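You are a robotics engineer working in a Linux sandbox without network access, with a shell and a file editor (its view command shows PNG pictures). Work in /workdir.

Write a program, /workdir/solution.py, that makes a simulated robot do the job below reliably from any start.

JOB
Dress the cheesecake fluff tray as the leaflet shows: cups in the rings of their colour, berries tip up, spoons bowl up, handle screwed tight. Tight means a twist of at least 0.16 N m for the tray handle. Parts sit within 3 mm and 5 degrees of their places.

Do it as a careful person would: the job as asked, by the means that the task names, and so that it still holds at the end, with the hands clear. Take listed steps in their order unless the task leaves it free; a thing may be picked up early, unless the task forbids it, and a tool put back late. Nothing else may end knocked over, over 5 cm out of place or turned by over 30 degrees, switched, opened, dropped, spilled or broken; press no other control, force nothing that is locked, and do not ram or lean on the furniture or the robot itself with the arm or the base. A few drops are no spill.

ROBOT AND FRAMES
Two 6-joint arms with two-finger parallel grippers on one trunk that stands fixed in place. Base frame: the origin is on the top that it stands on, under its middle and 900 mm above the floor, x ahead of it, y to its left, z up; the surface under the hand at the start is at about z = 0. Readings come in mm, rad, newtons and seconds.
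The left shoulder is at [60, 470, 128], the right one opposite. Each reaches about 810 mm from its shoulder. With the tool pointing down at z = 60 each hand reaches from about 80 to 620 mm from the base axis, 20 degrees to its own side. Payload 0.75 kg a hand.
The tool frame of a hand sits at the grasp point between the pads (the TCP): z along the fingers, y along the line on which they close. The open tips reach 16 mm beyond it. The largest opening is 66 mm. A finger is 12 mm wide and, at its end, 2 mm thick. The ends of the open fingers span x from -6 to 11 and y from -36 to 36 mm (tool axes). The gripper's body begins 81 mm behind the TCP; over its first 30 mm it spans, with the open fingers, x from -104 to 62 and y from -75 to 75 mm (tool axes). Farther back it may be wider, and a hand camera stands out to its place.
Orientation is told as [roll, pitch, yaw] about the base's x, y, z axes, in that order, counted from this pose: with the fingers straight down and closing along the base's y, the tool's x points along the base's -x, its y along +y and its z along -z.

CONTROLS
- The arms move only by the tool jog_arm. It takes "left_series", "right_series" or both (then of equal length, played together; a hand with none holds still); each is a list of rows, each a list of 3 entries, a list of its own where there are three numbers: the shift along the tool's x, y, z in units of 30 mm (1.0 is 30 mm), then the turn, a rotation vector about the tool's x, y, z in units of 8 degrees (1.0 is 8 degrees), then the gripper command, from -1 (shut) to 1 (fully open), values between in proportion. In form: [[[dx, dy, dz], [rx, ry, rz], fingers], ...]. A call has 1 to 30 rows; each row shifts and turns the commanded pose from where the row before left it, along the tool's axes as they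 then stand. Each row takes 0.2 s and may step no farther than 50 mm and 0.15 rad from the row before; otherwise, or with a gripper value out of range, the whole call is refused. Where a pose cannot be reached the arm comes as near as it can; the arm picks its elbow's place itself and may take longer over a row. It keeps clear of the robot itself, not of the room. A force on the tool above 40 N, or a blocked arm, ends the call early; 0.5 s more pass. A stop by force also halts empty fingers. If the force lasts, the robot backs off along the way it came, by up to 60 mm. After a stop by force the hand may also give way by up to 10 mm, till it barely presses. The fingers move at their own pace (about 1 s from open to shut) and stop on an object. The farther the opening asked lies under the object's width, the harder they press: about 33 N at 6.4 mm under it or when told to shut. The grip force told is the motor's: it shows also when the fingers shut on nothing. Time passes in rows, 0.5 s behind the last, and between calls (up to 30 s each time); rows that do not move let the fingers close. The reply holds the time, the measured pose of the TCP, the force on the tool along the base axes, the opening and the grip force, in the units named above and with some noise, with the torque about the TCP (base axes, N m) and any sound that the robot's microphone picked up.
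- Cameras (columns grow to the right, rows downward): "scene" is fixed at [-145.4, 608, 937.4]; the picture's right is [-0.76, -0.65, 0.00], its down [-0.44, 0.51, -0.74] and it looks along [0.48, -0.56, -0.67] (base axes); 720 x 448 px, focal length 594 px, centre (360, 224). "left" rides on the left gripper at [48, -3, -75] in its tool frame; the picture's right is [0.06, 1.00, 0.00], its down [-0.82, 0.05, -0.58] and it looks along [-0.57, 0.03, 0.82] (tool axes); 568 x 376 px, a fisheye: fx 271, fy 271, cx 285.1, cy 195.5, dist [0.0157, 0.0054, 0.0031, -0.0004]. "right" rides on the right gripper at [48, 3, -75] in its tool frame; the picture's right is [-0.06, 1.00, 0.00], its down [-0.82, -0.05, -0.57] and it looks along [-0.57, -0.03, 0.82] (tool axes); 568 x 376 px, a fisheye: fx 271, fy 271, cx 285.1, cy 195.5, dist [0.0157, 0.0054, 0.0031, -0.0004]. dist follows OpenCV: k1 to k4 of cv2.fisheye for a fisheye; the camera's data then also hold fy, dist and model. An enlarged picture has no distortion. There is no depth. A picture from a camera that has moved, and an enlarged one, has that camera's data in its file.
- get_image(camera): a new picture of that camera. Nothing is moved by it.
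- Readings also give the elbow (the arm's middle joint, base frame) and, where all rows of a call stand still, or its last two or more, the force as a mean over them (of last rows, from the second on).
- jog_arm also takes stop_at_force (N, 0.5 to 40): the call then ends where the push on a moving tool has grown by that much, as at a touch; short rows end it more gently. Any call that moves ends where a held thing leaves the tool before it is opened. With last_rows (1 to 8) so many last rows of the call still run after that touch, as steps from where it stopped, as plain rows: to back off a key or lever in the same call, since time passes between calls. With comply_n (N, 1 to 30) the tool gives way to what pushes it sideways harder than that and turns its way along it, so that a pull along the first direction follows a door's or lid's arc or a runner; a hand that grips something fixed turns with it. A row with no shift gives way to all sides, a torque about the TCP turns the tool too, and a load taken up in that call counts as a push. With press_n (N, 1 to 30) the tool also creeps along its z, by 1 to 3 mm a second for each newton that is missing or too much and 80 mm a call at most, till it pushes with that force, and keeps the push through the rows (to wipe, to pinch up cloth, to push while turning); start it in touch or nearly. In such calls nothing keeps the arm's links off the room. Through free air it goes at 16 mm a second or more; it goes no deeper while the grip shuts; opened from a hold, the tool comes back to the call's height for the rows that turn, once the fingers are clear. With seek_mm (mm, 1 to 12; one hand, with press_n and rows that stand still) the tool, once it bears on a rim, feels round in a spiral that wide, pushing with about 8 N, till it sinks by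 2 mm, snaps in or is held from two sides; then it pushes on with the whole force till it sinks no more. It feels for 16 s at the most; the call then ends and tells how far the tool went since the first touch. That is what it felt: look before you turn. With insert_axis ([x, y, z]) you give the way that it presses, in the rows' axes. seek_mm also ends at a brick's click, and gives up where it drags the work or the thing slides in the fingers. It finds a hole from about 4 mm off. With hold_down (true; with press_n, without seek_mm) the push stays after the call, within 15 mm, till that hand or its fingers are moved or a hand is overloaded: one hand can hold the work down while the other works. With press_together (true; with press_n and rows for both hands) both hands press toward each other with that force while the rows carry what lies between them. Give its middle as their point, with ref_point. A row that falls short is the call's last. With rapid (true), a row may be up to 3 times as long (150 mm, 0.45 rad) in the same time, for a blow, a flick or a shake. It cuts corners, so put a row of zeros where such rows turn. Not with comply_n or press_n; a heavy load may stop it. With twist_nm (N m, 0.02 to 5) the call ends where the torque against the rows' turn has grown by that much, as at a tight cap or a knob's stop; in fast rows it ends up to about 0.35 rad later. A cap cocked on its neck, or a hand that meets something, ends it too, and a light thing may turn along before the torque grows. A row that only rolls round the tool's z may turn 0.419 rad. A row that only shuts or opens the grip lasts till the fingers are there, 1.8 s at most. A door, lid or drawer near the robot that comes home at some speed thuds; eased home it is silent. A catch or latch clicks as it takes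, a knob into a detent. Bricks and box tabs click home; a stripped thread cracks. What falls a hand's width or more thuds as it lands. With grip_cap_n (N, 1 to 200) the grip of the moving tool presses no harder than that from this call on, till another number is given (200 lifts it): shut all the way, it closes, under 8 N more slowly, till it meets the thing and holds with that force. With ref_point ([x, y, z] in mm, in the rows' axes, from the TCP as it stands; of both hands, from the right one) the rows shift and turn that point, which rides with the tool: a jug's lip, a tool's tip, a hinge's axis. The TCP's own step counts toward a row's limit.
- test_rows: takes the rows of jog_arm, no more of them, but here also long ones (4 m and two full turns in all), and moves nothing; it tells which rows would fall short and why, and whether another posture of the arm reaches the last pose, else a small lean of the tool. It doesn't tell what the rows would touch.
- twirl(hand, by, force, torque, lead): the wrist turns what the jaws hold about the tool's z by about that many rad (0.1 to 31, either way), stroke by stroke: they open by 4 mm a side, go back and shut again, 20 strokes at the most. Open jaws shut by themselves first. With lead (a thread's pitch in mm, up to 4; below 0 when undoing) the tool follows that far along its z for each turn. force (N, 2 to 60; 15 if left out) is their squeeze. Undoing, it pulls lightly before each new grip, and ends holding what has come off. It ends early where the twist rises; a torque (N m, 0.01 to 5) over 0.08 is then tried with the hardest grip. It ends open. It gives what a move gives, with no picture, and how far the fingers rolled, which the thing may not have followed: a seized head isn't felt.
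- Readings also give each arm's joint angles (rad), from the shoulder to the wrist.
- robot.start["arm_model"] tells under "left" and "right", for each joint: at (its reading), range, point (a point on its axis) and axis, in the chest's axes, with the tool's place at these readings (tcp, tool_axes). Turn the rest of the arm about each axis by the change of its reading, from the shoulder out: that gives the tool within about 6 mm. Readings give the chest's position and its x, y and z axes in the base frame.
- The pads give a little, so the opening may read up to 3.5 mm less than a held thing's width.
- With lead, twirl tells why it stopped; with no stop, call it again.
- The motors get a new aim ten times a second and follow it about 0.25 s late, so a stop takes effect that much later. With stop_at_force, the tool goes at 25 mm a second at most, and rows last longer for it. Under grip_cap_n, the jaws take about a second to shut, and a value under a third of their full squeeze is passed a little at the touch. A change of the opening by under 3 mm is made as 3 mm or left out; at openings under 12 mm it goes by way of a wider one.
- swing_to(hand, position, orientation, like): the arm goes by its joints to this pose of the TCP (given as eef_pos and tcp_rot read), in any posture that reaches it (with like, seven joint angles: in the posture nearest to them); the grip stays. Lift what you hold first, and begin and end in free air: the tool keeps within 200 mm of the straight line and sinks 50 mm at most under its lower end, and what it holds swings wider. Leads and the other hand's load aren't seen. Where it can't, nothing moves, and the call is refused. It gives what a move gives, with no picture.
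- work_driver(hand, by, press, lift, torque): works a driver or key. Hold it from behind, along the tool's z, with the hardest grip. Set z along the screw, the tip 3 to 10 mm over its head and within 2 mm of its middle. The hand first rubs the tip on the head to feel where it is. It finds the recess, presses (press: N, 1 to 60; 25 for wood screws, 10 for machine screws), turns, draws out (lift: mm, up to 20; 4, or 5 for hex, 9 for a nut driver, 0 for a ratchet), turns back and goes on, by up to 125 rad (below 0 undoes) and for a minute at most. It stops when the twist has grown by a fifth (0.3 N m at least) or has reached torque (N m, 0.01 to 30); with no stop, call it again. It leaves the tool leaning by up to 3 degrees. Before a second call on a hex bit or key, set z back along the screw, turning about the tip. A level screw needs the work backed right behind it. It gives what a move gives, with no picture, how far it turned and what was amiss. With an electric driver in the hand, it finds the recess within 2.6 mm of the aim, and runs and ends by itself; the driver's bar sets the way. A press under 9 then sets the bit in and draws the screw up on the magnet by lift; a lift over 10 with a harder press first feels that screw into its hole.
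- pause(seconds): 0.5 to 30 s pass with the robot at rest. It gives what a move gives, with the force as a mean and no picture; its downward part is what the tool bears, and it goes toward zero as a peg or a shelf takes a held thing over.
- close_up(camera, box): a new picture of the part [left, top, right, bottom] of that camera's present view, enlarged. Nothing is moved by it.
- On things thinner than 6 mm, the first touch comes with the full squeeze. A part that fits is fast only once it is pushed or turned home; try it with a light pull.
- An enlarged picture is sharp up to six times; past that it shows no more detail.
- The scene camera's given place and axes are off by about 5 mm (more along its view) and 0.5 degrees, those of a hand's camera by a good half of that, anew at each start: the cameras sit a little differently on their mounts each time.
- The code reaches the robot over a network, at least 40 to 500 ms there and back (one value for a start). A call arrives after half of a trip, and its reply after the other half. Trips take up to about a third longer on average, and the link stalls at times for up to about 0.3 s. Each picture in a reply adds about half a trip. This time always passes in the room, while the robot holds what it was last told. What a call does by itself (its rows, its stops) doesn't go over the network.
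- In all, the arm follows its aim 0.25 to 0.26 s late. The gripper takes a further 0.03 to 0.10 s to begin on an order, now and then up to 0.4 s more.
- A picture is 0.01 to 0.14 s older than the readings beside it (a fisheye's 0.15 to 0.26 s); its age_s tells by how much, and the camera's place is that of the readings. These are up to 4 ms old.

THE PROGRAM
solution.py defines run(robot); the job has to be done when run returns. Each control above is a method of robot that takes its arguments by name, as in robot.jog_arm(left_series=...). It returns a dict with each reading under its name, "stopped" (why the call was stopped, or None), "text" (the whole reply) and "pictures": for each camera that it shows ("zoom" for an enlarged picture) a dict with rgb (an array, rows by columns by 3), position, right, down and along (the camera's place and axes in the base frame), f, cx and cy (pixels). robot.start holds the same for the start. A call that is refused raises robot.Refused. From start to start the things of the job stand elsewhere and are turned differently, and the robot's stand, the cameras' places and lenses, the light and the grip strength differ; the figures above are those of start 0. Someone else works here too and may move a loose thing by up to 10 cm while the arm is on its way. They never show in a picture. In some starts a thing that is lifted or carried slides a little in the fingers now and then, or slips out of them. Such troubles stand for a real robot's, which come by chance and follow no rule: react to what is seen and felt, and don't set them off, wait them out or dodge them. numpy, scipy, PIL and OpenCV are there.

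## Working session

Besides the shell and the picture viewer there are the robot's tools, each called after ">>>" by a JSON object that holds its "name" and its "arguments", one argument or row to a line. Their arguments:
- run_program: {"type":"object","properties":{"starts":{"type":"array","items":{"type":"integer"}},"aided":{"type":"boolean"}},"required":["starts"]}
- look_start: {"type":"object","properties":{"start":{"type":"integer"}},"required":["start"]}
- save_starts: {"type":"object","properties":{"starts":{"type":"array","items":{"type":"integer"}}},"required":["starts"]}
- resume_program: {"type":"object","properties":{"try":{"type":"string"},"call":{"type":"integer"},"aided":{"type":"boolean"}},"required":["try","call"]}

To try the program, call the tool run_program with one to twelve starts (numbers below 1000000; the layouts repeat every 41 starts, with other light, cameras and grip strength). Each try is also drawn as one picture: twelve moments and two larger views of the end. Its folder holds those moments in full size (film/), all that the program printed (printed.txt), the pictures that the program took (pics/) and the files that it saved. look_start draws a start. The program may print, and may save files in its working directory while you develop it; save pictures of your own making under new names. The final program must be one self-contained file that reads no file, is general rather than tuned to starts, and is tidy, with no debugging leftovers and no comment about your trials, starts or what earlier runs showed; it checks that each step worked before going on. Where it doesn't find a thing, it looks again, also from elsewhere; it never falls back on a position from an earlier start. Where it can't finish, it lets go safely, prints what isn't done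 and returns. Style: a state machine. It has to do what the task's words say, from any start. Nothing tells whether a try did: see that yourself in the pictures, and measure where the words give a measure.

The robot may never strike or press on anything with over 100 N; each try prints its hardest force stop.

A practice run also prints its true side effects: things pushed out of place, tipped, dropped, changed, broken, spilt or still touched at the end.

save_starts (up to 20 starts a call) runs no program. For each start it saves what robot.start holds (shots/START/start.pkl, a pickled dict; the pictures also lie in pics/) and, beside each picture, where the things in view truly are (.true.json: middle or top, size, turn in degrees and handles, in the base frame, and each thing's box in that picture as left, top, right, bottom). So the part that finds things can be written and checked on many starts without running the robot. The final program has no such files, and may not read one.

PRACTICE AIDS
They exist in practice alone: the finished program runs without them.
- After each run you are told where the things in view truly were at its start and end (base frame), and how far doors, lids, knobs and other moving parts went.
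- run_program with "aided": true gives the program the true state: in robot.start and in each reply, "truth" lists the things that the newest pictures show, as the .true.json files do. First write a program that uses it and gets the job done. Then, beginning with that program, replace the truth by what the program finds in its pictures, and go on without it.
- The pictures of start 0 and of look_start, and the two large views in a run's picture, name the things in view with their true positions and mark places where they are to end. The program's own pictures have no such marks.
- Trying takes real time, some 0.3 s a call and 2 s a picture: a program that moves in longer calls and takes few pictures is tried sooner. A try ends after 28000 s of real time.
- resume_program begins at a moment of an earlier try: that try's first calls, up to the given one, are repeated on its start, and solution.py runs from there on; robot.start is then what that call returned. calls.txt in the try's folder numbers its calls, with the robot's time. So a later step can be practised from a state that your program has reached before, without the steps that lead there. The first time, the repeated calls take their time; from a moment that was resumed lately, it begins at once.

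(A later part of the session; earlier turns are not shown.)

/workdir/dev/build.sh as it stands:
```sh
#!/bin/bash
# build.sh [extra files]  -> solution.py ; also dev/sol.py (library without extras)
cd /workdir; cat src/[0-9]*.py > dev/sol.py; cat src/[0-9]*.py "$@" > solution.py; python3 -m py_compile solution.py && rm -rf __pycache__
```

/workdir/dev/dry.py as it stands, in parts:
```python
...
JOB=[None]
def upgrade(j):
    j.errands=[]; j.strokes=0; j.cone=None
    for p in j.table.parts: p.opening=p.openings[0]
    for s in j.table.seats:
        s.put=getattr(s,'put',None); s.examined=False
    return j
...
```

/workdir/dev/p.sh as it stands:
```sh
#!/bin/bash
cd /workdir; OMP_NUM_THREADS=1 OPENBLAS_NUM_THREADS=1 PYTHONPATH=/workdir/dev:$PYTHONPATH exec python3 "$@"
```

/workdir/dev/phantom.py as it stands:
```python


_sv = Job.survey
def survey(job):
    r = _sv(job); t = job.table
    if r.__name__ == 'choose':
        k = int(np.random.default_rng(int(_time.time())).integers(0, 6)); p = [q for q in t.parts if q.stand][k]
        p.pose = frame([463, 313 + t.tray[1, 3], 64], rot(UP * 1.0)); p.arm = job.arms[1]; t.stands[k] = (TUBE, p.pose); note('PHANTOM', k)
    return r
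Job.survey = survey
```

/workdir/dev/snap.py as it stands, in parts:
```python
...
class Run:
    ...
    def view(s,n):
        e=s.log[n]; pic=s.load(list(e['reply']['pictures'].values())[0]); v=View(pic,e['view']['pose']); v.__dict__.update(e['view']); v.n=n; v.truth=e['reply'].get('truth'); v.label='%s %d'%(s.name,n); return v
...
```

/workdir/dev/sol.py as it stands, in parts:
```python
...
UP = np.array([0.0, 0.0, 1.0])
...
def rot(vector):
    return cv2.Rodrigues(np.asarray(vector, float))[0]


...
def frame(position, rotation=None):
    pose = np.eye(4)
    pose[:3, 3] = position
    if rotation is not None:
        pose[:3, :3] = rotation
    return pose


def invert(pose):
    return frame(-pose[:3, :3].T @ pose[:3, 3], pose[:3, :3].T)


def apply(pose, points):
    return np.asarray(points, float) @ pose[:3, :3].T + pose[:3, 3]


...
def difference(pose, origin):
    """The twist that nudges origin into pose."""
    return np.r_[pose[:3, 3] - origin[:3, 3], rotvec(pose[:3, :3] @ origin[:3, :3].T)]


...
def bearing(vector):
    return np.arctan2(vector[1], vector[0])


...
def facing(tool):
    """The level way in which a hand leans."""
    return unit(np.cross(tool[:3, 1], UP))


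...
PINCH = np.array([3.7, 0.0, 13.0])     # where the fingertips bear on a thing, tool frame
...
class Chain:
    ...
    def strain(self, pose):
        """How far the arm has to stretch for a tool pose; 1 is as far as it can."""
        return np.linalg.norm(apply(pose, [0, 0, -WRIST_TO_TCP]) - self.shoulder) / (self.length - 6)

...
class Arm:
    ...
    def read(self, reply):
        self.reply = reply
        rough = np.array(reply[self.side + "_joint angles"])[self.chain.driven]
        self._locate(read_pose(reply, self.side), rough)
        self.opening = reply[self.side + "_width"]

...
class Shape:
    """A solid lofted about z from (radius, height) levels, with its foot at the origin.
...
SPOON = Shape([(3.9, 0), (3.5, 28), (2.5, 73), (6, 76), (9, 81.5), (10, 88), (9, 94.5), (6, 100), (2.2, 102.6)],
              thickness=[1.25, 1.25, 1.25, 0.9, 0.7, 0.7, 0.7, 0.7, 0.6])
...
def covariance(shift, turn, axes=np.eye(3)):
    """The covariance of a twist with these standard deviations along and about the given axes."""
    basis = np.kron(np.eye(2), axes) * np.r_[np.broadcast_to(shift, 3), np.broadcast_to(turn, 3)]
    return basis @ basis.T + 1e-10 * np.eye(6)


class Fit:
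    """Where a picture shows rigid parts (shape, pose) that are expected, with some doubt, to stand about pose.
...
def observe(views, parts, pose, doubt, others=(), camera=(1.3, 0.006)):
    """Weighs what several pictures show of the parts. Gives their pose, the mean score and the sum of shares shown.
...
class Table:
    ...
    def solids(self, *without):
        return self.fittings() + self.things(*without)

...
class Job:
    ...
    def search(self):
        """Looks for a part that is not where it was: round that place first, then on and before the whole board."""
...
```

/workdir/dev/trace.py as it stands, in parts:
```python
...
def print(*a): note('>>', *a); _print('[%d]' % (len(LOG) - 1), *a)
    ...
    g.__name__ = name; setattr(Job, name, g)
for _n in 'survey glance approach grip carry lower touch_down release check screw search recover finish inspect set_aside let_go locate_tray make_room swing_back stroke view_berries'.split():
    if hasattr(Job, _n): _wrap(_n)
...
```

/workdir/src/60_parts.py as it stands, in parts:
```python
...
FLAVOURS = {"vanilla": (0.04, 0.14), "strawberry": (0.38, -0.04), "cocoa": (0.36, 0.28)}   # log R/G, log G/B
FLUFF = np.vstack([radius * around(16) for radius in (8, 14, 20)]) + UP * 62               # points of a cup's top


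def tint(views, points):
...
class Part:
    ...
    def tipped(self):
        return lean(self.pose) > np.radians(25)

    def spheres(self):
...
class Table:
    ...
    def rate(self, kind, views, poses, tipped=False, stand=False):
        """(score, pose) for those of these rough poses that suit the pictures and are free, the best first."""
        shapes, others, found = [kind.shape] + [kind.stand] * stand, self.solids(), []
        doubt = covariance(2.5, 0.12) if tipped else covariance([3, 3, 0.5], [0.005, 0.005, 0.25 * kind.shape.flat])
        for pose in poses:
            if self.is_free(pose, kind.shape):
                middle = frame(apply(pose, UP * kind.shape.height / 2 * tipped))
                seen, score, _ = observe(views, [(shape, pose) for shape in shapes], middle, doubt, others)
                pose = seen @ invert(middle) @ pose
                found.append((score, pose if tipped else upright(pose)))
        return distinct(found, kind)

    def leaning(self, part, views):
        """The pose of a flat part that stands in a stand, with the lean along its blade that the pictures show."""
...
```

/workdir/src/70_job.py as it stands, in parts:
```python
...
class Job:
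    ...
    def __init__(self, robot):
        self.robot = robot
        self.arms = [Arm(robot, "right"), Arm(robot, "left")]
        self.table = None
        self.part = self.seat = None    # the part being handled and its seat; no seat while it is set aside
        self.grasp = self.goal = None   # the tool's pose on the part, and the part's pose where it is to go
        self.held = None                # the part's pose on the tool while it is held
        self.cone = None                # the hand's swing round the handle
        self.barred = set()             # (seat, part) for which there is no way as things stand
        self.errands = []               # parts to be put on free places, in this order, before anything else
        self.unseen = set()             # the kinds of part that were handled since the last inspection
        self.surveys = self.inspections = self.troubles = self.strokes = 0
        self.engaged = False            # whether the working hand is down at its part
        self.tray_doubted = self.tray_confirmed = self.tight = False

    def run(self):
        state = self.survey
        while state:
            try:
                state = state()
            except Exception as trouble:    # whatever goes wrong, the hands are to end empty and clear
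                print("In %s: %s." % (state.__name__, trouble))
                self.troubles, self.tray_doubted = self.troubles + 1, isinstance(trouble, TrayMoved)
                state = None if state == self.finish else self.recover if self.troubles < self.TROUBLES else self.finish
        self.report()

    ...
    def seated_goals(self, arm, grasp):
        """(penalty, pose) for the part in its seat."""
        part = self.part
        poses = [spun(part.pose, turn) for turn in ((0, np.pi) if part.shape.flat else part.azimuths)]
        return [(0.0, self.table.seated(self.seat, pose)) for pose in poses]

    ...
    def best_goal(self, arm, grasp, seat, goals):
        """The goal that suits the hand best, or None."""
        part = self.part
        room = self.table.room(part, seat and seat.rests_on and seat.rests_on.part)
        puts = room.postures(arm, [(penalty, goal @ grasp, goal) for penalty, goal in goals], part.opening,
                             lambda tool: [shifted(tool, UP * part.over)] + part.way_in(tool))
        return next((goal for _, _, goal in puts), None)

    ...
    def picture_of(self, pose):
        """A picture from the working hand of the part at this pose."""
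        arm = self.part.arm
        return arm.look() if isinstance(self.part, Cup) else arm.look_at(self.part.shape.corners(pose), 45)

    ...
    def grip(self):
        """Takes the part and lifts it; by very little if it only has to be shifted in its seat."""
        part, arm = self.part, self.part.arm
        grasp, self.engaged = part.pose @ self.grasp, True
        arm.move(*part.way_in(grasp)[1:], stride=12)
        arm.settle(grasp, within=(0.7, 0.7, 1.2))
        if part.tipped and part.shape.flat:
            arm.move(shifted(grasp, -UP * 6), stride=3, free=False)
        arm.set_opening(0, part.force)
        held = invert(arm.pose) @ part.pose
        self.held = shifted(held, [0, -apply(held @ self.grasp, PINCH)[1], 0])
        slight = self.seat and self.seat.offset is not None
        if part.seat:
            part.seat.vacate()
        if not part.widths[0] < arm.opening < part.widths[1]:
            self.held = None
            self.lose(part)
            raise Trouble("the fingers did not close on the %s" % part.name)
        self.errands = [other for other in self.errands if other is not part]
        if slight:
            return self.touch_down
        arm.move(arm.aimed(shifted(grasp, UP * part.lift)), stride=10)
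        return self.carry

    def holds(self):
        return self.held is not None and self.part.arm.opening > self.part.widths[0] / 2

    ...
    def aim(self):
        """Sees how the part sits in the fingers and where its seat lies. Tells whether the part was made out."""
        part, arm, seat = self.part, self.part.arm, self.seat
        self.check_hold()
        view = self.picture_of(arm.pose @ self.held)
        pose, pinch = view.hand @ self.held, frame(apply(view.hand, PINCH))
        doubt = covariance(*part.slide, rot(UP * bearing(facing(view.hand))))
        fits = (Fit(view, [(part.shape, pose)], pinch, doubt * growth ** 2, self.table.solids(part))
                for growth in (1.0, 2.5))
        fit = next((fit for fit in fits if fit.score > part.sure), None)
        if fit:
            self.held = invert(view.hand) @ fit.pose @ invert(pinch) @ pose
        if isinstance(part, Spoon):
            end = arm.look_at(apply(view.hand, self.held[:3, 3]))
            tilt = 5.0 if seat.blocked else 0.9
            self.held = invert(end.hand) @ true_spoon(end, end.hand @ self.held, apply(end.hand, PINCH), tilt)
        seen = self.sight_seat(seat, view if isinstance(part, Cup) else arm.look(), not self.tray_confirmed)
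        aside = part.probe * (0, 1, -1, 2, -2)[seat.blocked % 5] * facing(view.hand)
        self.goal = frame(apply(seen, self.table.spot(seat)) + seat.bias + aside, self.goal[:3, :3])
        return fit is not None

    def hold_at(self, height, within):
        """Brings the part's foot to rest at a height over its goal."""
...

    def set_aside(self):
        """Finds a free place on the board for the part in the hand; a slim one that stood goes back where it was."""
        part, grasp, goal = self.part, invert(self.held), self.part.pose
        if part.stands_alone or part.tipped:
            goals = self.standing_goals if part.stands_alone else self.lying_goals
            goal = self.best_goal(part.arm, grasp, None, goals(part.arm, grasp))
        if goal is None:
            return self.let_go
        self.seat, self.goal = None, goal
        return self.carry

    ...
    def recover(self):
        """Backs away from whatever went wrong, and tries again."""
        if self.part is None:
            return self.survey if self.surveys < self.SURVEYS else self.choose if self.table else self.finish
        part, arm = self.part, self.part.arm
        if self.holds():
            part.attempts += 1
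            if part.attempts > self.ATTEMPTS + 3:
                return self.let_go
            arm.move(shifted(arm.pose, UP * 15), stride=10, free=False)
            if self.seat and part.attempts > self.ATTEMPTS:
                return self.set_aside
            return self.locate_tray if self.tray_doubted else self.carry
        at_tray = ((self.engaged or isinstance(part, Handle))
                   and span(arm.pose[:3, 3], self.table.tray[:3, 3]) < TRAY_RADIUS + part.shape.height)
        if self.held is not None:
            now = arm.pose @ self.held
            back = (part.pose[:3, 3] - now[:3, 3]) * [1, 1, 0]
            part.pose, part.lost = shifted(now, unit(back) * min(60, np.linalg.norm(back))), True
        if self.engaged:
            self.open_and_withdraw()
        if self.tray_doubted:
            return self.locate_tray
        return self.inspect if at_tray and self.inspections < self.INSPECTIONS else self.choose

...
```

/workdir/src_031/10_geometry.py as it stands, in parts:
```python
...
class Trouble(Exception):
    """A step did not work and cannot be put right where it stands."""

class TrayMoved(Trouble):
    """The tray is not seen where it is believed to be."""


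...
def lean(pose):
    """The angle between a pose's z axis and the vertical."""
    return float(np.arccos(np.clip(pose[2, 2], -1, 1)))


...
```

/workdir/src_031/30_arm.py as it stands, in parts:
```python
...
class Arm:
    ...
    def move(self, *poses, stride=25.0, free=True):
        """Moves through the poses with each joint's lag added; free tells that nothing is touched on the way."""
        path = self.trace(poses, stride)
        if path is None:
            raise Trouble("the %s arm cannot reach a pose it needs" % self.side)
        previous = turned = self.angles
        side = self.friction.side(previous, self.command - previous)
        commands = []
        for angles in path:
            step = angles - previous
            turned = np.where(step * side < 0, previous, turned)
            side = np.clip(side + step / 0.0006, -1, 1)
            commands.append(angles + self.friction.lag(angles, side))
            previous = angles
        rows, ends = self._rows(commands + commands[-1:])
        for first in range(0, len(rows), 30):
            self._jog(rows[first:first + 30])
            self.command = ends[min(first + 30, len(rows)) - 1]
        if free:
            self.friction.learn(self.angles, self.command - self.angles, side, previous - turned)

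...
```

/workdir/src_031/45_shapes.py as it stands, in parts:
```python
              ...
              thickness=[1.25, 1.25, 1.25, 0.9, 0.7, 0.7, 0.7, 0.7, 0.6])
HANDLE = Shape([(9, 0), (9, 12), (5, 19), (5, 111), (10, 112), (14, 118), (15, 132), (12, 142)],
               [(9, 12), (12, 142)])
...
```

```bash
cd /workdir; grep -h "DROPS\|examine" runs/025_start15/notes.txt runs/025_start16/notes.txt | cut -c1-140; grep -l "search.*\|examine" runs/0[12]*/notes.txt | xargs grep -h -B0 "examine.* 6[45]\.[0-9]\] \(8\|9\)" | head; sed -n 1,25p dev/dry.py | cut -c1-200; sed -n '/^class Outline/,/^class Fit/p' src/45_shapes.py | head -60
```

```text
0 DROPS {'berry': 3, 'handle': 0, 'spoon': 4}
95    examine [355.9 269.5  96.7] 0 -> (False, array([356.2, 269.9,  97.3]), 0, -143)
169    examine [423.8 173.1  96.7] 0 -> (False, array([423.6, 174.1,  97.3]), 0, -139)
584    examine [365.1 -82.9 121. ] 5 -> (False, array([363. , -84.8, 117.5]), 120, -135)
775    examine [ 480.3 -190.4   76.1] 84 -> False
781    examine [ 476.1 -222.5   77.1] 84 -> False
801    examine [ 528.2 -222.1   14.6] 88 -> False
807    examine [ 478.4 -155.5   77.6] 89 -> False
813    examine [ 529.8 -199.6   14.3] 91 -> False
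839    examine [ 482.6 -244.3   79.5] 88 -> False
845    examine [ 400.4 -398.3   78.5] 95 -> False
851    examine [ 444.1 -425.7   14.5] 97 -> False
863    examine [ 228.1 -423.4   15.3] 98 -> False
877    examine [292.8 464.7  15.4] 84 -> False
883    examine [293.1 479.1  16. ] 85 -> False
889    examine [278.9 106.1  78.8] 93 -> False
899    examine [218.3 380.   79.6] 100 -> False
905    examine [293.7 473.   15.6] 92 -> False
911    examine [236.4 404.8  15.5] 97 -> False
936    examine [415.2  47.  151.6] 97 -> False
942    examine [ 480.  -188.5   76.7] 85 -> False
948    examine [ 529.7 -211.    13.8] 93 -> False
0 DROPS {'berry': 1, 'handle': 0, 'spoon': 4}
449    examine [ 276.3 -128.5   65.7] 92 -> (False, array([ 276.2, -128.2,   66. ]), 89, -40)
--
482    examine [ 368.6 -332.6   65.5] 91 -> (False, array([ 367.7, -332.6,   65.5]), 90, -113)
--
301    examine [306.6 -98.1  64.9] 91 -> (False, array([306.5, -97.7,  65.6]), 90, 13)
--
346    examine [ 417.2 -156.3   64.6] 91 -> (False, array([ 416.6, -155.1,   60.7]), 89, -16)
--
535    examine [ 431.1 -144.2   64.7] 92 -> (False, array([ 431.1, -144.3,   65.8]), 89, -14)
"""kinematic dry run of the state machine from a snapshot: beliefs are the truth"""
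from snap import *
import sol,builtins
LOGS=[]
def _move(arm,*poses,stride=25.0,free=True):
    path=arm.trace(poses,stride)
    if path is None: raise Trouble('cannot reach')
    arm.angles=path[-1]; arm.rows=getattr(arm,'rows',0)+len(path)
def _open(arm,opening,force=200):
    arm.opening=opening if opening else np.mean(JOB[0].part.widths)+(3 if isinstance(JOB[0].part,Handle) else 0)
Arm.move=_move; Arm.set_opening=_open; Arm.look=lambda a:None; Arm.look_at=lambda a,*k:None; Arm.twist=lambda a:1.0
Job.sight_part=lambda j,v:True; Job.roll_call=lambda j,*a:True; Job.sight_seat=lambda j,*a:np.eye(4)
def _aim(j): j.goal=frame(j.table.spot(j.seat),j.goal[:3,:3]); return True
def _check(j): j.seat.done=True; return j.choose
def _inspect(j): j.unseen.clear(); return j.choose
def _search(j):
    p=j.part; p.lost=False; p.pose=upright(p.pose) if lean(p.pose)<.3 else p.pose; j.barred.clear(); return j.choose
def _screw(j): j.tight=True; return j.choose
Job.view_berries=lambda j:j.choose; Job.aim=_aim; Job.check=_check; Job.inspect=_inspect; Job.search=_search; Job.screw=_screw
JOB=[None]
def upgrade(j):
    j.errands=[]; j.strokes=0; j.cone=None
    for p in j.table.parts: p.opening=p.openings[0]
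    for s in j.table.seats:
        s.put=getattr(s,'put',None); s.examined=False
class Outline:
    """The edges that parts (shape, pose) should show in a picture, and how they move with a twist about origin."""

    def __init__(self, view, parts, origin, others=()):
        self.view, self.red = view, parts[0][0].red
        pieces = []
        for shape, pose in parts:
            points, spans, outward = shape.edges(apply(invert(pose), view.eye))
            pieces.append((apply(pose, points), spans @ pose[:3, :3].T, outward @ pose[:3, :3].T))
        points, spans, outward = (np.vstack(column) for column in zip(*pieces))
        pixels = view.project(points)
        spans = view.project(points + spans / 2) - view.project(points - spans / 2)
        lengths = np.linalg.norm(spans, axis=1)
        keep = view.contains(pixels)
        for shape, pose in parts:
            if not shape.flat:
                keep &= ~shape.hides(*(apply(invert(pose), p) for p in (view.eye, points)), -0.6)
        whole = np.sum(lengths[keep | ~view.contains(pixels)])
        keep &= ~behind_fingers(view, points)
        for shape, pose in others:
            if keep.any() and in_the_way(view.eye, points[keep], shape, pose):
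                keep &= ~shape.hides(*(apply(invert(pose), p) for p in (view.eye, points)), 0.5)
        self.points, self.pixels, self.lengths = points[keep], pixels[keep], lengths[keep]
        self.shown = self.lengths.sum() / (whole + 1e-9)
        shifts = np.stack([view.project(self.points + 0.1 * axis) - self.pixels for axis in np.eye(3)], -1) * 10
        self.motion = np.concatenate([shifts, np.cross((self.points - origin)[:, None], shifts)], -1)
        normals = unit(spans[keep, ::-1] * [1, -1])
        self.normals = normals * np.sign(np.einsum("nk,nkj,nj->n", normals, shifts, outward[keep]) + 1e-9)[:, None]
        x, y = self.normals.T
        self.probes = self.normals if self.red else np.c_[x ** 2 - y ** 2, 2 * x * y]
        self.across = np.einsum("nk,nkj->nj", self.normals, self.motion)

    def response(self, pixels, blur=0):
        """How well the picture's edges agree with each edge of the outline, put at these pixels."""
        field = self.view.colours(pixels, edge_field(self.view, self.red, blur))
        return np.einsum("...nk,nk->...n", field, self.probes) * self.view.contains(pixels, 1)

    def merit(self, pixels, slack):
        """The mean response of the outline put at these pixels, each good to slack mm."""
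        blur = max(1, round(self.view.scale(self.points.mean(0)) * slack))
        return np.clip(self.response(pixels, blur), -0.5, 1.0) @ self.lengths / self.lengths.sum()

    def nearest_edges(self, reach):
        """For each edge, how far off along its normal the picture shows one, and how strongly."""
        offsets = np.arange(-2 * reach - 1.5, 2 * reach + 1.6, 0.5)
        response = np.maximum(self.response(self.pixels + offsets[:, None, None] * self.normals), 0)
        peak = np.clip((response * np.exp(-0.5 * (offsets / reach) ** 2)[:, None]).argmax(0), 3, len(offsets) - 4)
        window = peak + np.arange(-3, 4)[:, None]
        near = np.take_along_axis(response, window, 0) ** 2
        return np.sum(near * offsets[window], 0) / (near.sum(0) + 1e-9), np.minimum(np.sqrt(near.max(0)) / 0.5, 1)


def in_the_way(eye, points, shape, pose):
    """Whether the ball round a shape comes between an eye and any of the points."""
    way, centre = points - eye, apply(pose, UP * shape.height / 2)
    share = np.clip(way @ (centre - eye) / np.sum(way ** 2, 1), 0, 1)
    return np.linalg.norm(eye + share[:, None] * way - centre, axis=1).min() < np.hypot(shape.radius, shape.height / 2)


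def covariance(shift, turn, axes=np.eye(3)):
```

```bash
cd /workdir; cat > dev/ly.py <<'E'
import sys,glob,re; from snap import *
BOWL=Shape([(2.5,73),(6,76),(9,81.5),(10,88),(9,94.5),(6,100),(2.2,102.6)],thickness=[1.25,.9,.7,.7,.7,.7,.6])
for d in sorted(glob.glob('runs/0[123]*')):
    f=d+'/notes.txt'
    if not os.path.exists(f): continue
    L=[l for l in open(f) if re.search(r'examine .* -> \(False, array\(\[.*(6[0-9]|[ ][0-9])\.\d*\s*\]\), (8|9)\d',l)]
    if not L: continue
    try: r=Run(os.path.basename(d))
    except Exception as e: continue
    out=[]
    for l in L[:5]:
        n=int(l.split()[0]); k=[s for s in r.snaps if s[0]>=n][0]
        try:
            job=r.job(k[0],k[1],0); P=[p for p in job.table.parts if isinstance(p,Spoon) and p.tipped]
            if not P: continue
            p=P[0]; V=[]; m=n
            while r.log[m]['name']!='get_image' and len(V)<3:
                if 'view' in r.log[m]: V.append(r.view(m))
                m-=1
            o=job.table.solids(p); mid=frame(p.middle)
            seen,s,_=observe(V,[(SPOON,p.pose)],mid,covariance(2.5,.12),o); pose=seen@invert(mid)@p.pose
            c=frame(apply(pose,UP*88)); _,b,sh=observe(V,[(BOWL,pose)],c,covariance(1.0,.05),o)
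            t=[t for t in V[0].truth or [] if 'spoon' in t['name'] and np.linalg.norm(np.array(t['centre'])-p.middle)<20]
            out.append('%s%d/%d'%('T' if t else 'F',100*s,100*b))
        except Exception as e: out.append('x'+str(e)[:20])
    if out: print(os.path.basename(d),' '.join(out),flush=True)
E
time bash dev/p.sh dev/ly.py 2>&1 | tail -20
```

```text
025_start21 F52/17
026_start13 T75/86 T76/86 T47/93 T88/92 T0/0
026_start21 T74/85 T85/78 T77/82 T71/83 T75/44
027_start41 T82/89
031_start130 F46/27 F47/26 F47/29 F44/29 F47/27
032_start130 F40/24 F45/23 F45/20 F44/22 F45/17
032_start136 F34/18 F44/24 F43/25 F45/27 F43/27
032_start56 F41/28 F45/21 F46/21 F45/27 F46/22
real	0m14.499s
user	0m13.241s
sys	0m1.122s
```

```bash
cd /workdir; cat > dev/slid.py <<'E'
import sys,glob,re; from snap import *
# carries in which the part slid far: old and new way of fitting
N=0
for d in sorted(glob.glob('runs/02[6-9]*')+glob.glob('runs/03*')):
    f=d+'/notes.txt'; L=open(f).read().split('\n'); hits=[]
    for i,l in enumerate(L):
        if re.match(r'\d+ carry',l) and re.match(r'\d+    width',L[i-1]):
            N+=1; m=re.match(r'(\d+)    fit 1 (\S+)/\S+ \[(.*)\]',L[i+1])
            if m:
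                v=np.array(m[3].split(),float)
                if abs(v[2])>6 or float(m[2])<0.43: hits.append((int(l.split()[0]),int(m[1])))
    if not hits: continue
    try: r=Run(os.path.basename(d))
    except Exception: continue
    for n,pic in hits:
        job=r.job(n,'carry',0); part=job.part; view=r.view(pic); held=job.held; pinch=frame(apply(view.hand,PINCH))
        doubt=covariance(*part.slide,rot(UP*bearing(facing(view.hand)))); best=part.sure; out=[]
        for g in (1,2.5,2.5):
            pose=view.hand@held; fit=Fit(view,[(part.shape,pose)],pinch,doubt*g**2,job.table.solids(part)); dd=difference(fit.pose,pinch)
            out.append('%.2f:%.0f/%.0f'%(fit.score,dd[2],np.degrees(np.linalg.norm(dd[3:]))))
            if fit.score>best:
                best,held=fit.score+.04,invert(view.hand)@fit.pose@invert(pinch)@pose; out[-1]+='*'
                if np.linalg.norm(dd[:3])<5: break
        nxt=[s for s in r.snaps if s[0]>pic][0]; h2=r.job(nxt[0],nxt[1],0).held
        e='' if h2 is None else difference(view.hand@held,view.hand@h2)
        print(os.path.basename(d)[:12],n,part.name,' '.join(out),nxt[1],'' if h2 is None else 'vs later %.1f mm %.1f deg'%(np.linalg.norm(e[:3]),np.degrees(np.linalg.norm(e[3:]))),flush=True)
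print(N)
E
time bash dev/p.sh dev/slid.py 2>&1 | tail -50
```

```text
026_start23 305 spoon 0.69:-0/0* lower vs later 7.9 mm 0.4 deg
027_start52 411 spoon 0.60:0/0* lower vs later 10.6 mm 0.5 deg
029_start56 131 cup 0.58:-18/5* 0.62:-1/1 0.62:-1/1 lower vs later 0.8 mm 0.7 deg
031_start125 978 handle 0.68:6/1* 0.68:0/0 0.68:0/0 lower vs later 0.2 mm 0.1 deg
031_start130 129 cup 0.66:-14/1* 0.66:-0/0 0.66:-0/0 lower vs later 0.2 mm 0.1 deg
031_start133 138 cup 0.40:-14/3 0.57:-20/2* 0.57:-0/0 lower vs later 0.1 mm 0.1 deg
032_start56 139 cup 0.41:-15/4 0.69:-20/16* 0.70:-0/0 lower vs later 0.4 mm 0.3 deg
1272
real	0m5.046s
user	0m4.536s
sys	0m0.448s
```

```bash
cd /workdir; cat > /tmp/e.py <<'E'
import sys; sys.path.insert(0,'dev'); from ed import *
sub('src/10_geometry.py','''class TrayMoved(Trouble):
''','''class OutOfReach(Trouble):
    """An arm cannot get to a pose."""


class TrayMoved(Trouble):
''')
sub('src/30_arm.py','''raise Trouble("the %s arm cannot reach a pose it needs" % self.side)''','''raise OutOfReach("the %s arm cannot reach a pose it needs" % self.side)''')
sub('src/45_shapes.py','''HANDLE = Shape(''','''BOWL = Shape([(2.5, 73), (6, 76), (9, 81.5), (10, 88), (9, 94.5), (6, 100), (2.2, 102.6)], thickness=[0.7] * 7)
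HANDLE = Shape(''')
sub('src/60_parts.py','''                pose = seen @ invert(middle) @ pose
                found.append(''','''                pose = seen @ invert(middle) @ pose
                if kind is Spoon and lean(pose) > FALLEN:   # any straight edge looks like its stem
                    bowl = frame(apply(pose, UP * BOWL.heights.mean()))
                    score = min(score, observe(views, [(BOWL, pose)], bowl, covariance(1.0, 0.05), others)[1])
                found.append(''')
sub('src/60_parts.py','''        return lean(self.pose) > np.radians(25)
''','''        return lean(self.pose) > FALLEN
''')
sub('src/60_parts.py','''# points of a cup's top
''','''# points of a cup's top
FALLEN = np.radians(25)                                                                    # a part's lean
''')
sub('src/70_job.py','''        view = self.picture_of(arm.pose @ self.held)
        pose, pinch = view.hand @ self.held, frame(apply(view.hand, PINCH))
        doubt = covariance(*part.slide, rot(UP * bearing(facing(view.hand))))
        fits = (Fit(view, [(part.shape, pose)], pinch, doubt * growth ** 2, self.table.solids(part))
                for growth in (1.0, 2.5))
        fit = next((fit for fit in fits if fit.score > part.sure), None)
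        if fit:
            self.held = invert(view.hand) @ fit.pose @ invert(pinch) @ pose
        if isinstance(part, Spoon):
''','''        view = self.picture_of(arm.pose @ self.held)
        made_out = self.sight_held(view)
        if isinstance(part, Spoon):
''')
sub('src/70_job.py','''        return fit is not None

''','''        return made_out

    def sight_held(self, view):
        """Corrects the part's pose in the fingers by a picture, twice if it has slid far. Tells if that shows it."""
        part, pinch, to_beat = self.part, frame(apply(view.hand, PINCH)), self.part.sure
        doubt = covariance(*part.slide, rot(UP * bearing(facing(view.hand))))
        for growth in (1.0, 2.5, 2.5):
            pose = view.hand @ self.held
            fit = Fit(view, [(part.shape, pose)], pinch, doubt * growth ** 2, self.table.solids(part))
            if fit.score > to_beat:
                to_beat, self.held = fit.score + 0.04, invert(view.hand) @ fit.pose @ invert(pinch) @ pose
                if np.linalg.norm((fit.pose - pinch)[:3, 3]) < 5:
                    break
        return to_beat > part.sure

''')
sub('src/70_job.py','''                self.troubles, self.tray_doubted = self.troubles + 1, isinstance(trouble, TrayMoved)
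                state = None if state == self.finish else self.recover if self.troubles < self.TROUBLES else self.finish
''','''                self.troubles.append(type(trouble))
                worn_out = len(self.troubles) >= self.TROUBLES
                state = None if state == self.finish else self.finish if worn_out else self.recover
''')
sub('src/70_job.py','''        self.surveys = self.inspections = self.troubles = self.strokes = 0
''','''        self.troubles = []              # the kinds of all that went wrong so far
        self.surveys = self.inspections = self.strokes = self.replans = 0
''')
sub('src/70_job.py','''self.tray_doubted = self.tray_confirmed = self.tight = False''','''self.tray_confirmed = self.tight = False''')
sub('src/70_job.py','''        part, arm = self.part, self.part.arm
        if self.holds():
            part.attempts += 1
''','''        part, arm, trouble = self.part, self.part.arm, self.troubles[-1]
        if self.holds():
            part.attempts += 1
''')
sub('src/70_job.py','''            return self.locate_tray if self.tray_doubted else self.carry
''','''            return {TrayMoved: self.locate_tray, OutOfReach: self.replan}.get(trouble, self.carry)
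''')
sub('src/70_job.py','''        if self.tray_doubted:
            return self.locate_tray
''','''        if trouble is TrayMoved:
            return self.locate_tray
''')
sub('src/70_job.py','''    def set_aside(self):
''','''    def replan(self):
        """Finds a way into the seat that suits how the part now sits in the fingers; failing that it is put down."""
        arm, grasp, self.replans = self.part.arm, invert(self.held), self.replans + 1
        goal = self.seat and self.best_goal(arm, grasp, self.seat, self.seated_goals(arm, grasp))
        if goal is None or self.replans > 2:
            return self.set_aside if self.seat else self.let_go
        self.goal = goal
        return self.carry

    def set_aside(self):
''')
sub('src/70_job.py','''        grasp, self.engaged = part.pose @ self.grasp, True
''','''        grasp, self.engaged, self.replans = part.pose @ self.grasp, True, 0
''')
E
python3 /tmp/e.py; grep -n "tray_doubted\|troubles" src/*.py dev/trace.py dev/dry.py dev/mc.py| cut -c1-160; sed -n '/^class Room/,$p' src/50_room.py | sed -n '/def postures/,/^    def [a-oq-z]/p'; sed -n '/def route/,$p' src/50_room.py
```

```text
src/70_job.py:28:        self.troubles = []              # the kinds of all that went wrong so far
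src/70_job.py:40:                self.troubles.append(type(trouble))
src/70_job.py:41:                worn_out = len(self.troubles) >= self.TROUBLES
src/70_job.py:830:        part, arm, trouble = self.part, self.part.arm, self.troubles[-1]
dev/dry.py:33:        except Trouble as e: out.append('!%s:%s'%(name,e)); j.troubles+=1; state=j.recover
    def postures(self, arm, choices, opening, way_in):
        """Of (penalty, tool pose, ...) choices, those that the arm can take by their way in, the best first."""
        spheres, rated = hand_spheres(opening), []
        for choice in choices:
            penalty, pose = choice[:2]
            askew = abs(wrap(bearing(facing(pose)) - bearing(pose[:3, 3] - arm.chain.shoulder)))
            if askew < 2.9 and arm.chain.strain(pose) < 0.99 and self.along([pose], spheres) > 2:
                way = way_in(pose)
                gap = self.along([step for a, b in zip(way, way[1:]) for step in between(a, b, 13.0)], spheres)
                strain = max(0.0, max(arm.chain.strain(step) for step in way) - 0.94)
                if gap > 2:
                    rated.append((min(gap, 9) - 100 * strain - 1.5 * askew - 15 * (askew > 1.9) - penalty, way, choice))
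        for _, way, choice in sorted(rated, key=lambda entry: -entry[0]):
            if self.admits(arm, arm.reach(*way)):
                yield choice


class Cone:
    """The poses of a leaning hand that swings clockwise about a point, by the share of the swing done.

    ends holds the point as the arm finds it at the swing's beginning and at its end.
    """

    SWEEP = np.radians(110)

    def __init__(self, arm, point, tilt):
        self.azimuth, self.tilt, self.ends = bearing(point - arm.chain.shoulder), tilt, [point, point]

    def __call__(self, *shares):
        first, last = self.ends
        return [hand_at(first + share * (last - first), self.azimuth + (0.5 - share) * self.SWEEP, self.tilt)
                for share in shares]


def vantage(arm, point, azimuth, slant, distance):
    """The tool pose whose camera sees a point, clear of the fingers, from this far and this slant off the vertical."""
    rotation = hand_rotation(azimuth, slant - np.radians(12))
    way = heading(azimuth) * np.sin(slant) - UP * np.cos(slant)
    return frame(point - distance * way - rotation @ arm.chain.mount[:3, 3], rotation)


    def route(self, arm, angles, goal, spheres):
        """Poses by which the hand, with these spheres, gets from these joint angles to the goal; None if none do."""
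        start = arm.chain.real(angles)[0]
        ends = [(pose[:3, 3], self.along([pose], spheres) - 1.0) for pose in (start, goal)]
        posture = arm.reach(goal)
        if ends[1][1] < -1 or not self.admits(arm, posture):
            return None

        def clear(pose):
            need = min([WAY_MARGIN] + [gap + np.linalg.norm((pose[:3, 3] - end) * [0.15, 0.15, 0.04])
                                       for end, gap in ends])
            return self.along([pose], spheres) >= need

        def passable(*poses):
            return all(clear(step) for stride in (45.0, 10.0)
                       for a, b in zip(poses, poses[1:]) for step in between(a, b, stride))

        def gates(end):
            """Poses above an end, some drawn in toward the shoulder or pushed out, that lead straight to it."""
            inward = unit((arm.chain.shoulder - end[:3, 3]) * [1, 1, 0])
            poses = [shifted(end, rise * UP + back * inward)
                     for rise in (0, 12, 25, 40, 55, 70, 90, 115, 145, 180) for back in (0, 30, 70, -40)]
            return [end] + [pose for pose in poses[1:] if arm.chain.strain(pose) < 0.995 and passable(end, pose)]

        def ways():
            yield [start, goal]
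            sideways = np.cross(UP, unit((goal - start)[:3, 3] * [1, 1, 0]))
            halfway = arm.chain.real((angles + posture[0]) / 2)[0][:3, :3]
            far_round, options = abs(posture[0][5] - angles[5]) > 2.2, []
            for first, last, detour in product(gates(start), gates(goal), (0, 50, -50, 120, -120)):
                legs = np.linalg.norm(np.diff([pose[:3, 3] for pose in (start, first, last, goal)], axis=0), axis=1)
                options.append((legs @ [1.5, 1, 1.5] + 1.5 * abs(detour), first, detour, last))
            for _, first, detour, last in sorted(options, key=lambda option: option[0]):
                middle = frame((first + last)[:3, 3] / 2 + detour * sideways, halfway)
                yield [first] + [middle] * bool(detour or far_round) + [last]

        for way in islice((way for way in ways() if passable(*way)), 150):
            poses = [pose for pose in way if pose is not start and pose is not goal] + [goal]
            if self.admits(arm, arm.trace(poses, angles=angles)):
                return poses
        return None

    def postures(self, arm, choices, opening, way_in):
        """Of (penalty, tool pose, ...) choices, those that the arm can take by their way in, the best first."""
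        spheres, rated = hand_spheres(opening), []
        for choice in choices:
            penalty, pose = choice[:2]
            askew = abs(wrap(bearing(facing(pose)) - bearing(pose[:3, 3] - arm.chain.shoulder)))
            if askew < 2.9 and arm.chain.strain(pose) < 0.99 and self.along([pose], spheres) > 2:
                way = way_in(pose)
                gap = self.along([step for a, b in zip(way, way[1:]) for step in between(a, b, 13.0)], spheres)
                strain = max(0.0, max(arm.chain.strain(step) for step in way) - 0.94)
                if gap > 2:
                    rated.append((min(gap, 9) - 100 * strain - 1.5 * askew - 15 * (askew > 1.9) - penalty, way, choice))
        for _, way, choice in sorted(rated, key=lambda entry: -entry[0]):
            if self.admits(arm, arm.reach(*way)):
                yield choice


class Cone:
    """The poses of a leaning hand that swings clockwise about a point, by the share of the swing done.

    ends holds the point as the arm finds it at the swing's beginning and at its end.
    """

    SWEEP = np.radians(110)

    def __init__(self, arm, point, tilt):
        self.azimuth, self.tilt, self.ends = bearing(point - arm.chain.shoulder), tilt, [point, point]

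    def __call__(self, *shares):
        first, last = self.ends
        return [hand_at(first + share * (last - first), self.azimuth + (0.5 - share) * self.SWEEP, self.tilt)
                for share in shares]


def vantage(arm, point, azimuth, slant, distance):
    """The tool pose whose camera sees a point, clear of the fingers, from this far and this slant off the vertical."""
    rotation = hand_rotation(azimuth, slant - np.radians(12))
    way = heading(azimuth) * np.sin(slant) - UP * np.cos(slant)
    return frame(point - distance * way - rotation @ arm.chain.mount[:3, 3], rotation)
```

```bash
cd /workdir; sed -i 's/j.troubles+=1; state=j.recover/j.troubles.append(type(e)); state=j.recover/; s/j.errands=\[\]; j.strokes=0; j.cone=None/j.errands=[]; j.strokes=0; j.cone=None; j.troubles=[]; j.replans=0/' dev/dry.py; sed -i "s/ view_berries'.split/ view_berries replan'.split/" dev/trace.py; bash dev/build.sh dev/trace.py; sed -n 26,45p dev/dry.py | cut -c1-220; cat > /tmp/t.py <<'E'
from dry import *
r=Run('032_start56'); j=r.job(145,'recover'); upgrade(j); JOB[0]=j; j.troubles=[OutOfReach]
def show(): t=j.goal@invert(j.held); print('   tool az %.0f tilt %.0f roll %.1f strain %.3f'%(np.degrees(bearing(facing(t))),np.degrees(np.arccos(-t[2,2])),np.degrees(t[2,1]),j.part.arm.chain.strain(t)),j.goal[:3,3])
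show(); state=j.recover
for i in range(9):
    print(state.__name__)
    try: state=state()
    except Trouble as e: print('  !',e); j.troubles.append(type(e)); state=j.recover
    if j.held is not None: show()
    if state==j.choose: break
E
bash dev/p.sh /tmp/t.py; bash dev/p.sh dev/lint.py
```

```text
    return j
def dry(j,stop=lambda j:False,limit=400):
    JOB[0]=j; state=j.choose; out=[]; t=time.process_time(); tag=''
    for _ in range(limit):
        name=state.__name__; t0=time.process_time()
        if name=='choose' and stop(j): break
        try: state=state()
        except Trouble as e: out.append('!%s:%s'%(name,e)); j.troubles.append(type(e)); state=j.recover
        p=j.part
        if name=='approach' and state.__name__!='grip': out.append('barred(%s %.0fs)'%(p.name,time.process_time()-t0))
        if name=='make_room': out.append('room(%s %.0fs)'%(''.join(e.name[0] for e in j.errands),time.process_time()-t0))
        if name=='approach': dt=time.process_time()-t0
        if name=='grip': tag='%s%s t%d o%d j%.2f'%(p.name[:2],p.arm.side[0].upper(),np.degrees(np.arctan2((p.pose@j.grasp)[:3,2]@facing(p.pose@j.grasp),-(p.pose@j.grasp)[2,2])),p.opening,p.arm.angles[4])+(' %.0fs'%dt if 
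        if name=='touch_down': out.append(tag+' T%d s%.2f'%(np.degrees(np.arctan2(p.arm.pose[:3,2]@facing(p.arm.pose),-p.arm.pose[2,2])),p.arm.chain.strain(p.arm.pose)))
        if name=='set_aside': out.append('ASIDE')
        if name=='let_go': out.append(tag+(' laid' if p.tipped else ' stood'))
        if not state: break
    return out,time.process_time()-t
if __name__=='__main__':
    for name in sys.argv[1:]:
   tool az -70 tilt 50 roll 0.2 strain 0.699 [253.6 -47.4  73.5]
recover
   tool az -70 tilt 50 roll 0.2 strain 0.699 [253.6 -47.4  73.5]
replan
   tool az -50 tilt 50 roll 0.2 strain 0.719 [253.  -47.3  73. ]
carry
   tool az -50 tilt 50 roll 0.2 strain 0.719 [253.  -47.3  73. ]
lower
   tool az -50 tilt 50 roll 0.2 strain 0.719 [253.  -47.3  73. ]
touch_down
   tool az -50 tilt 50 roll 0.2 strain 0.719 [253.  -47.3  73. ]
release
_check
undefined set()
unused [] []
attrs? set()
long []
```

```bash
cd /workdir; cp -r src src_033; sed -i "s/    if r.__name__ == 'choose':/    if r.__name__ == 'choose' and int(_time.time() * 1000) % 4 == 0:/" dev/phantom.py; bash dev/build.sh dev/trace.py dev/phantom.py; df -h /workdir | tail -1
```

```text
/dev/vda        252G   46G   36G  57% /
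```

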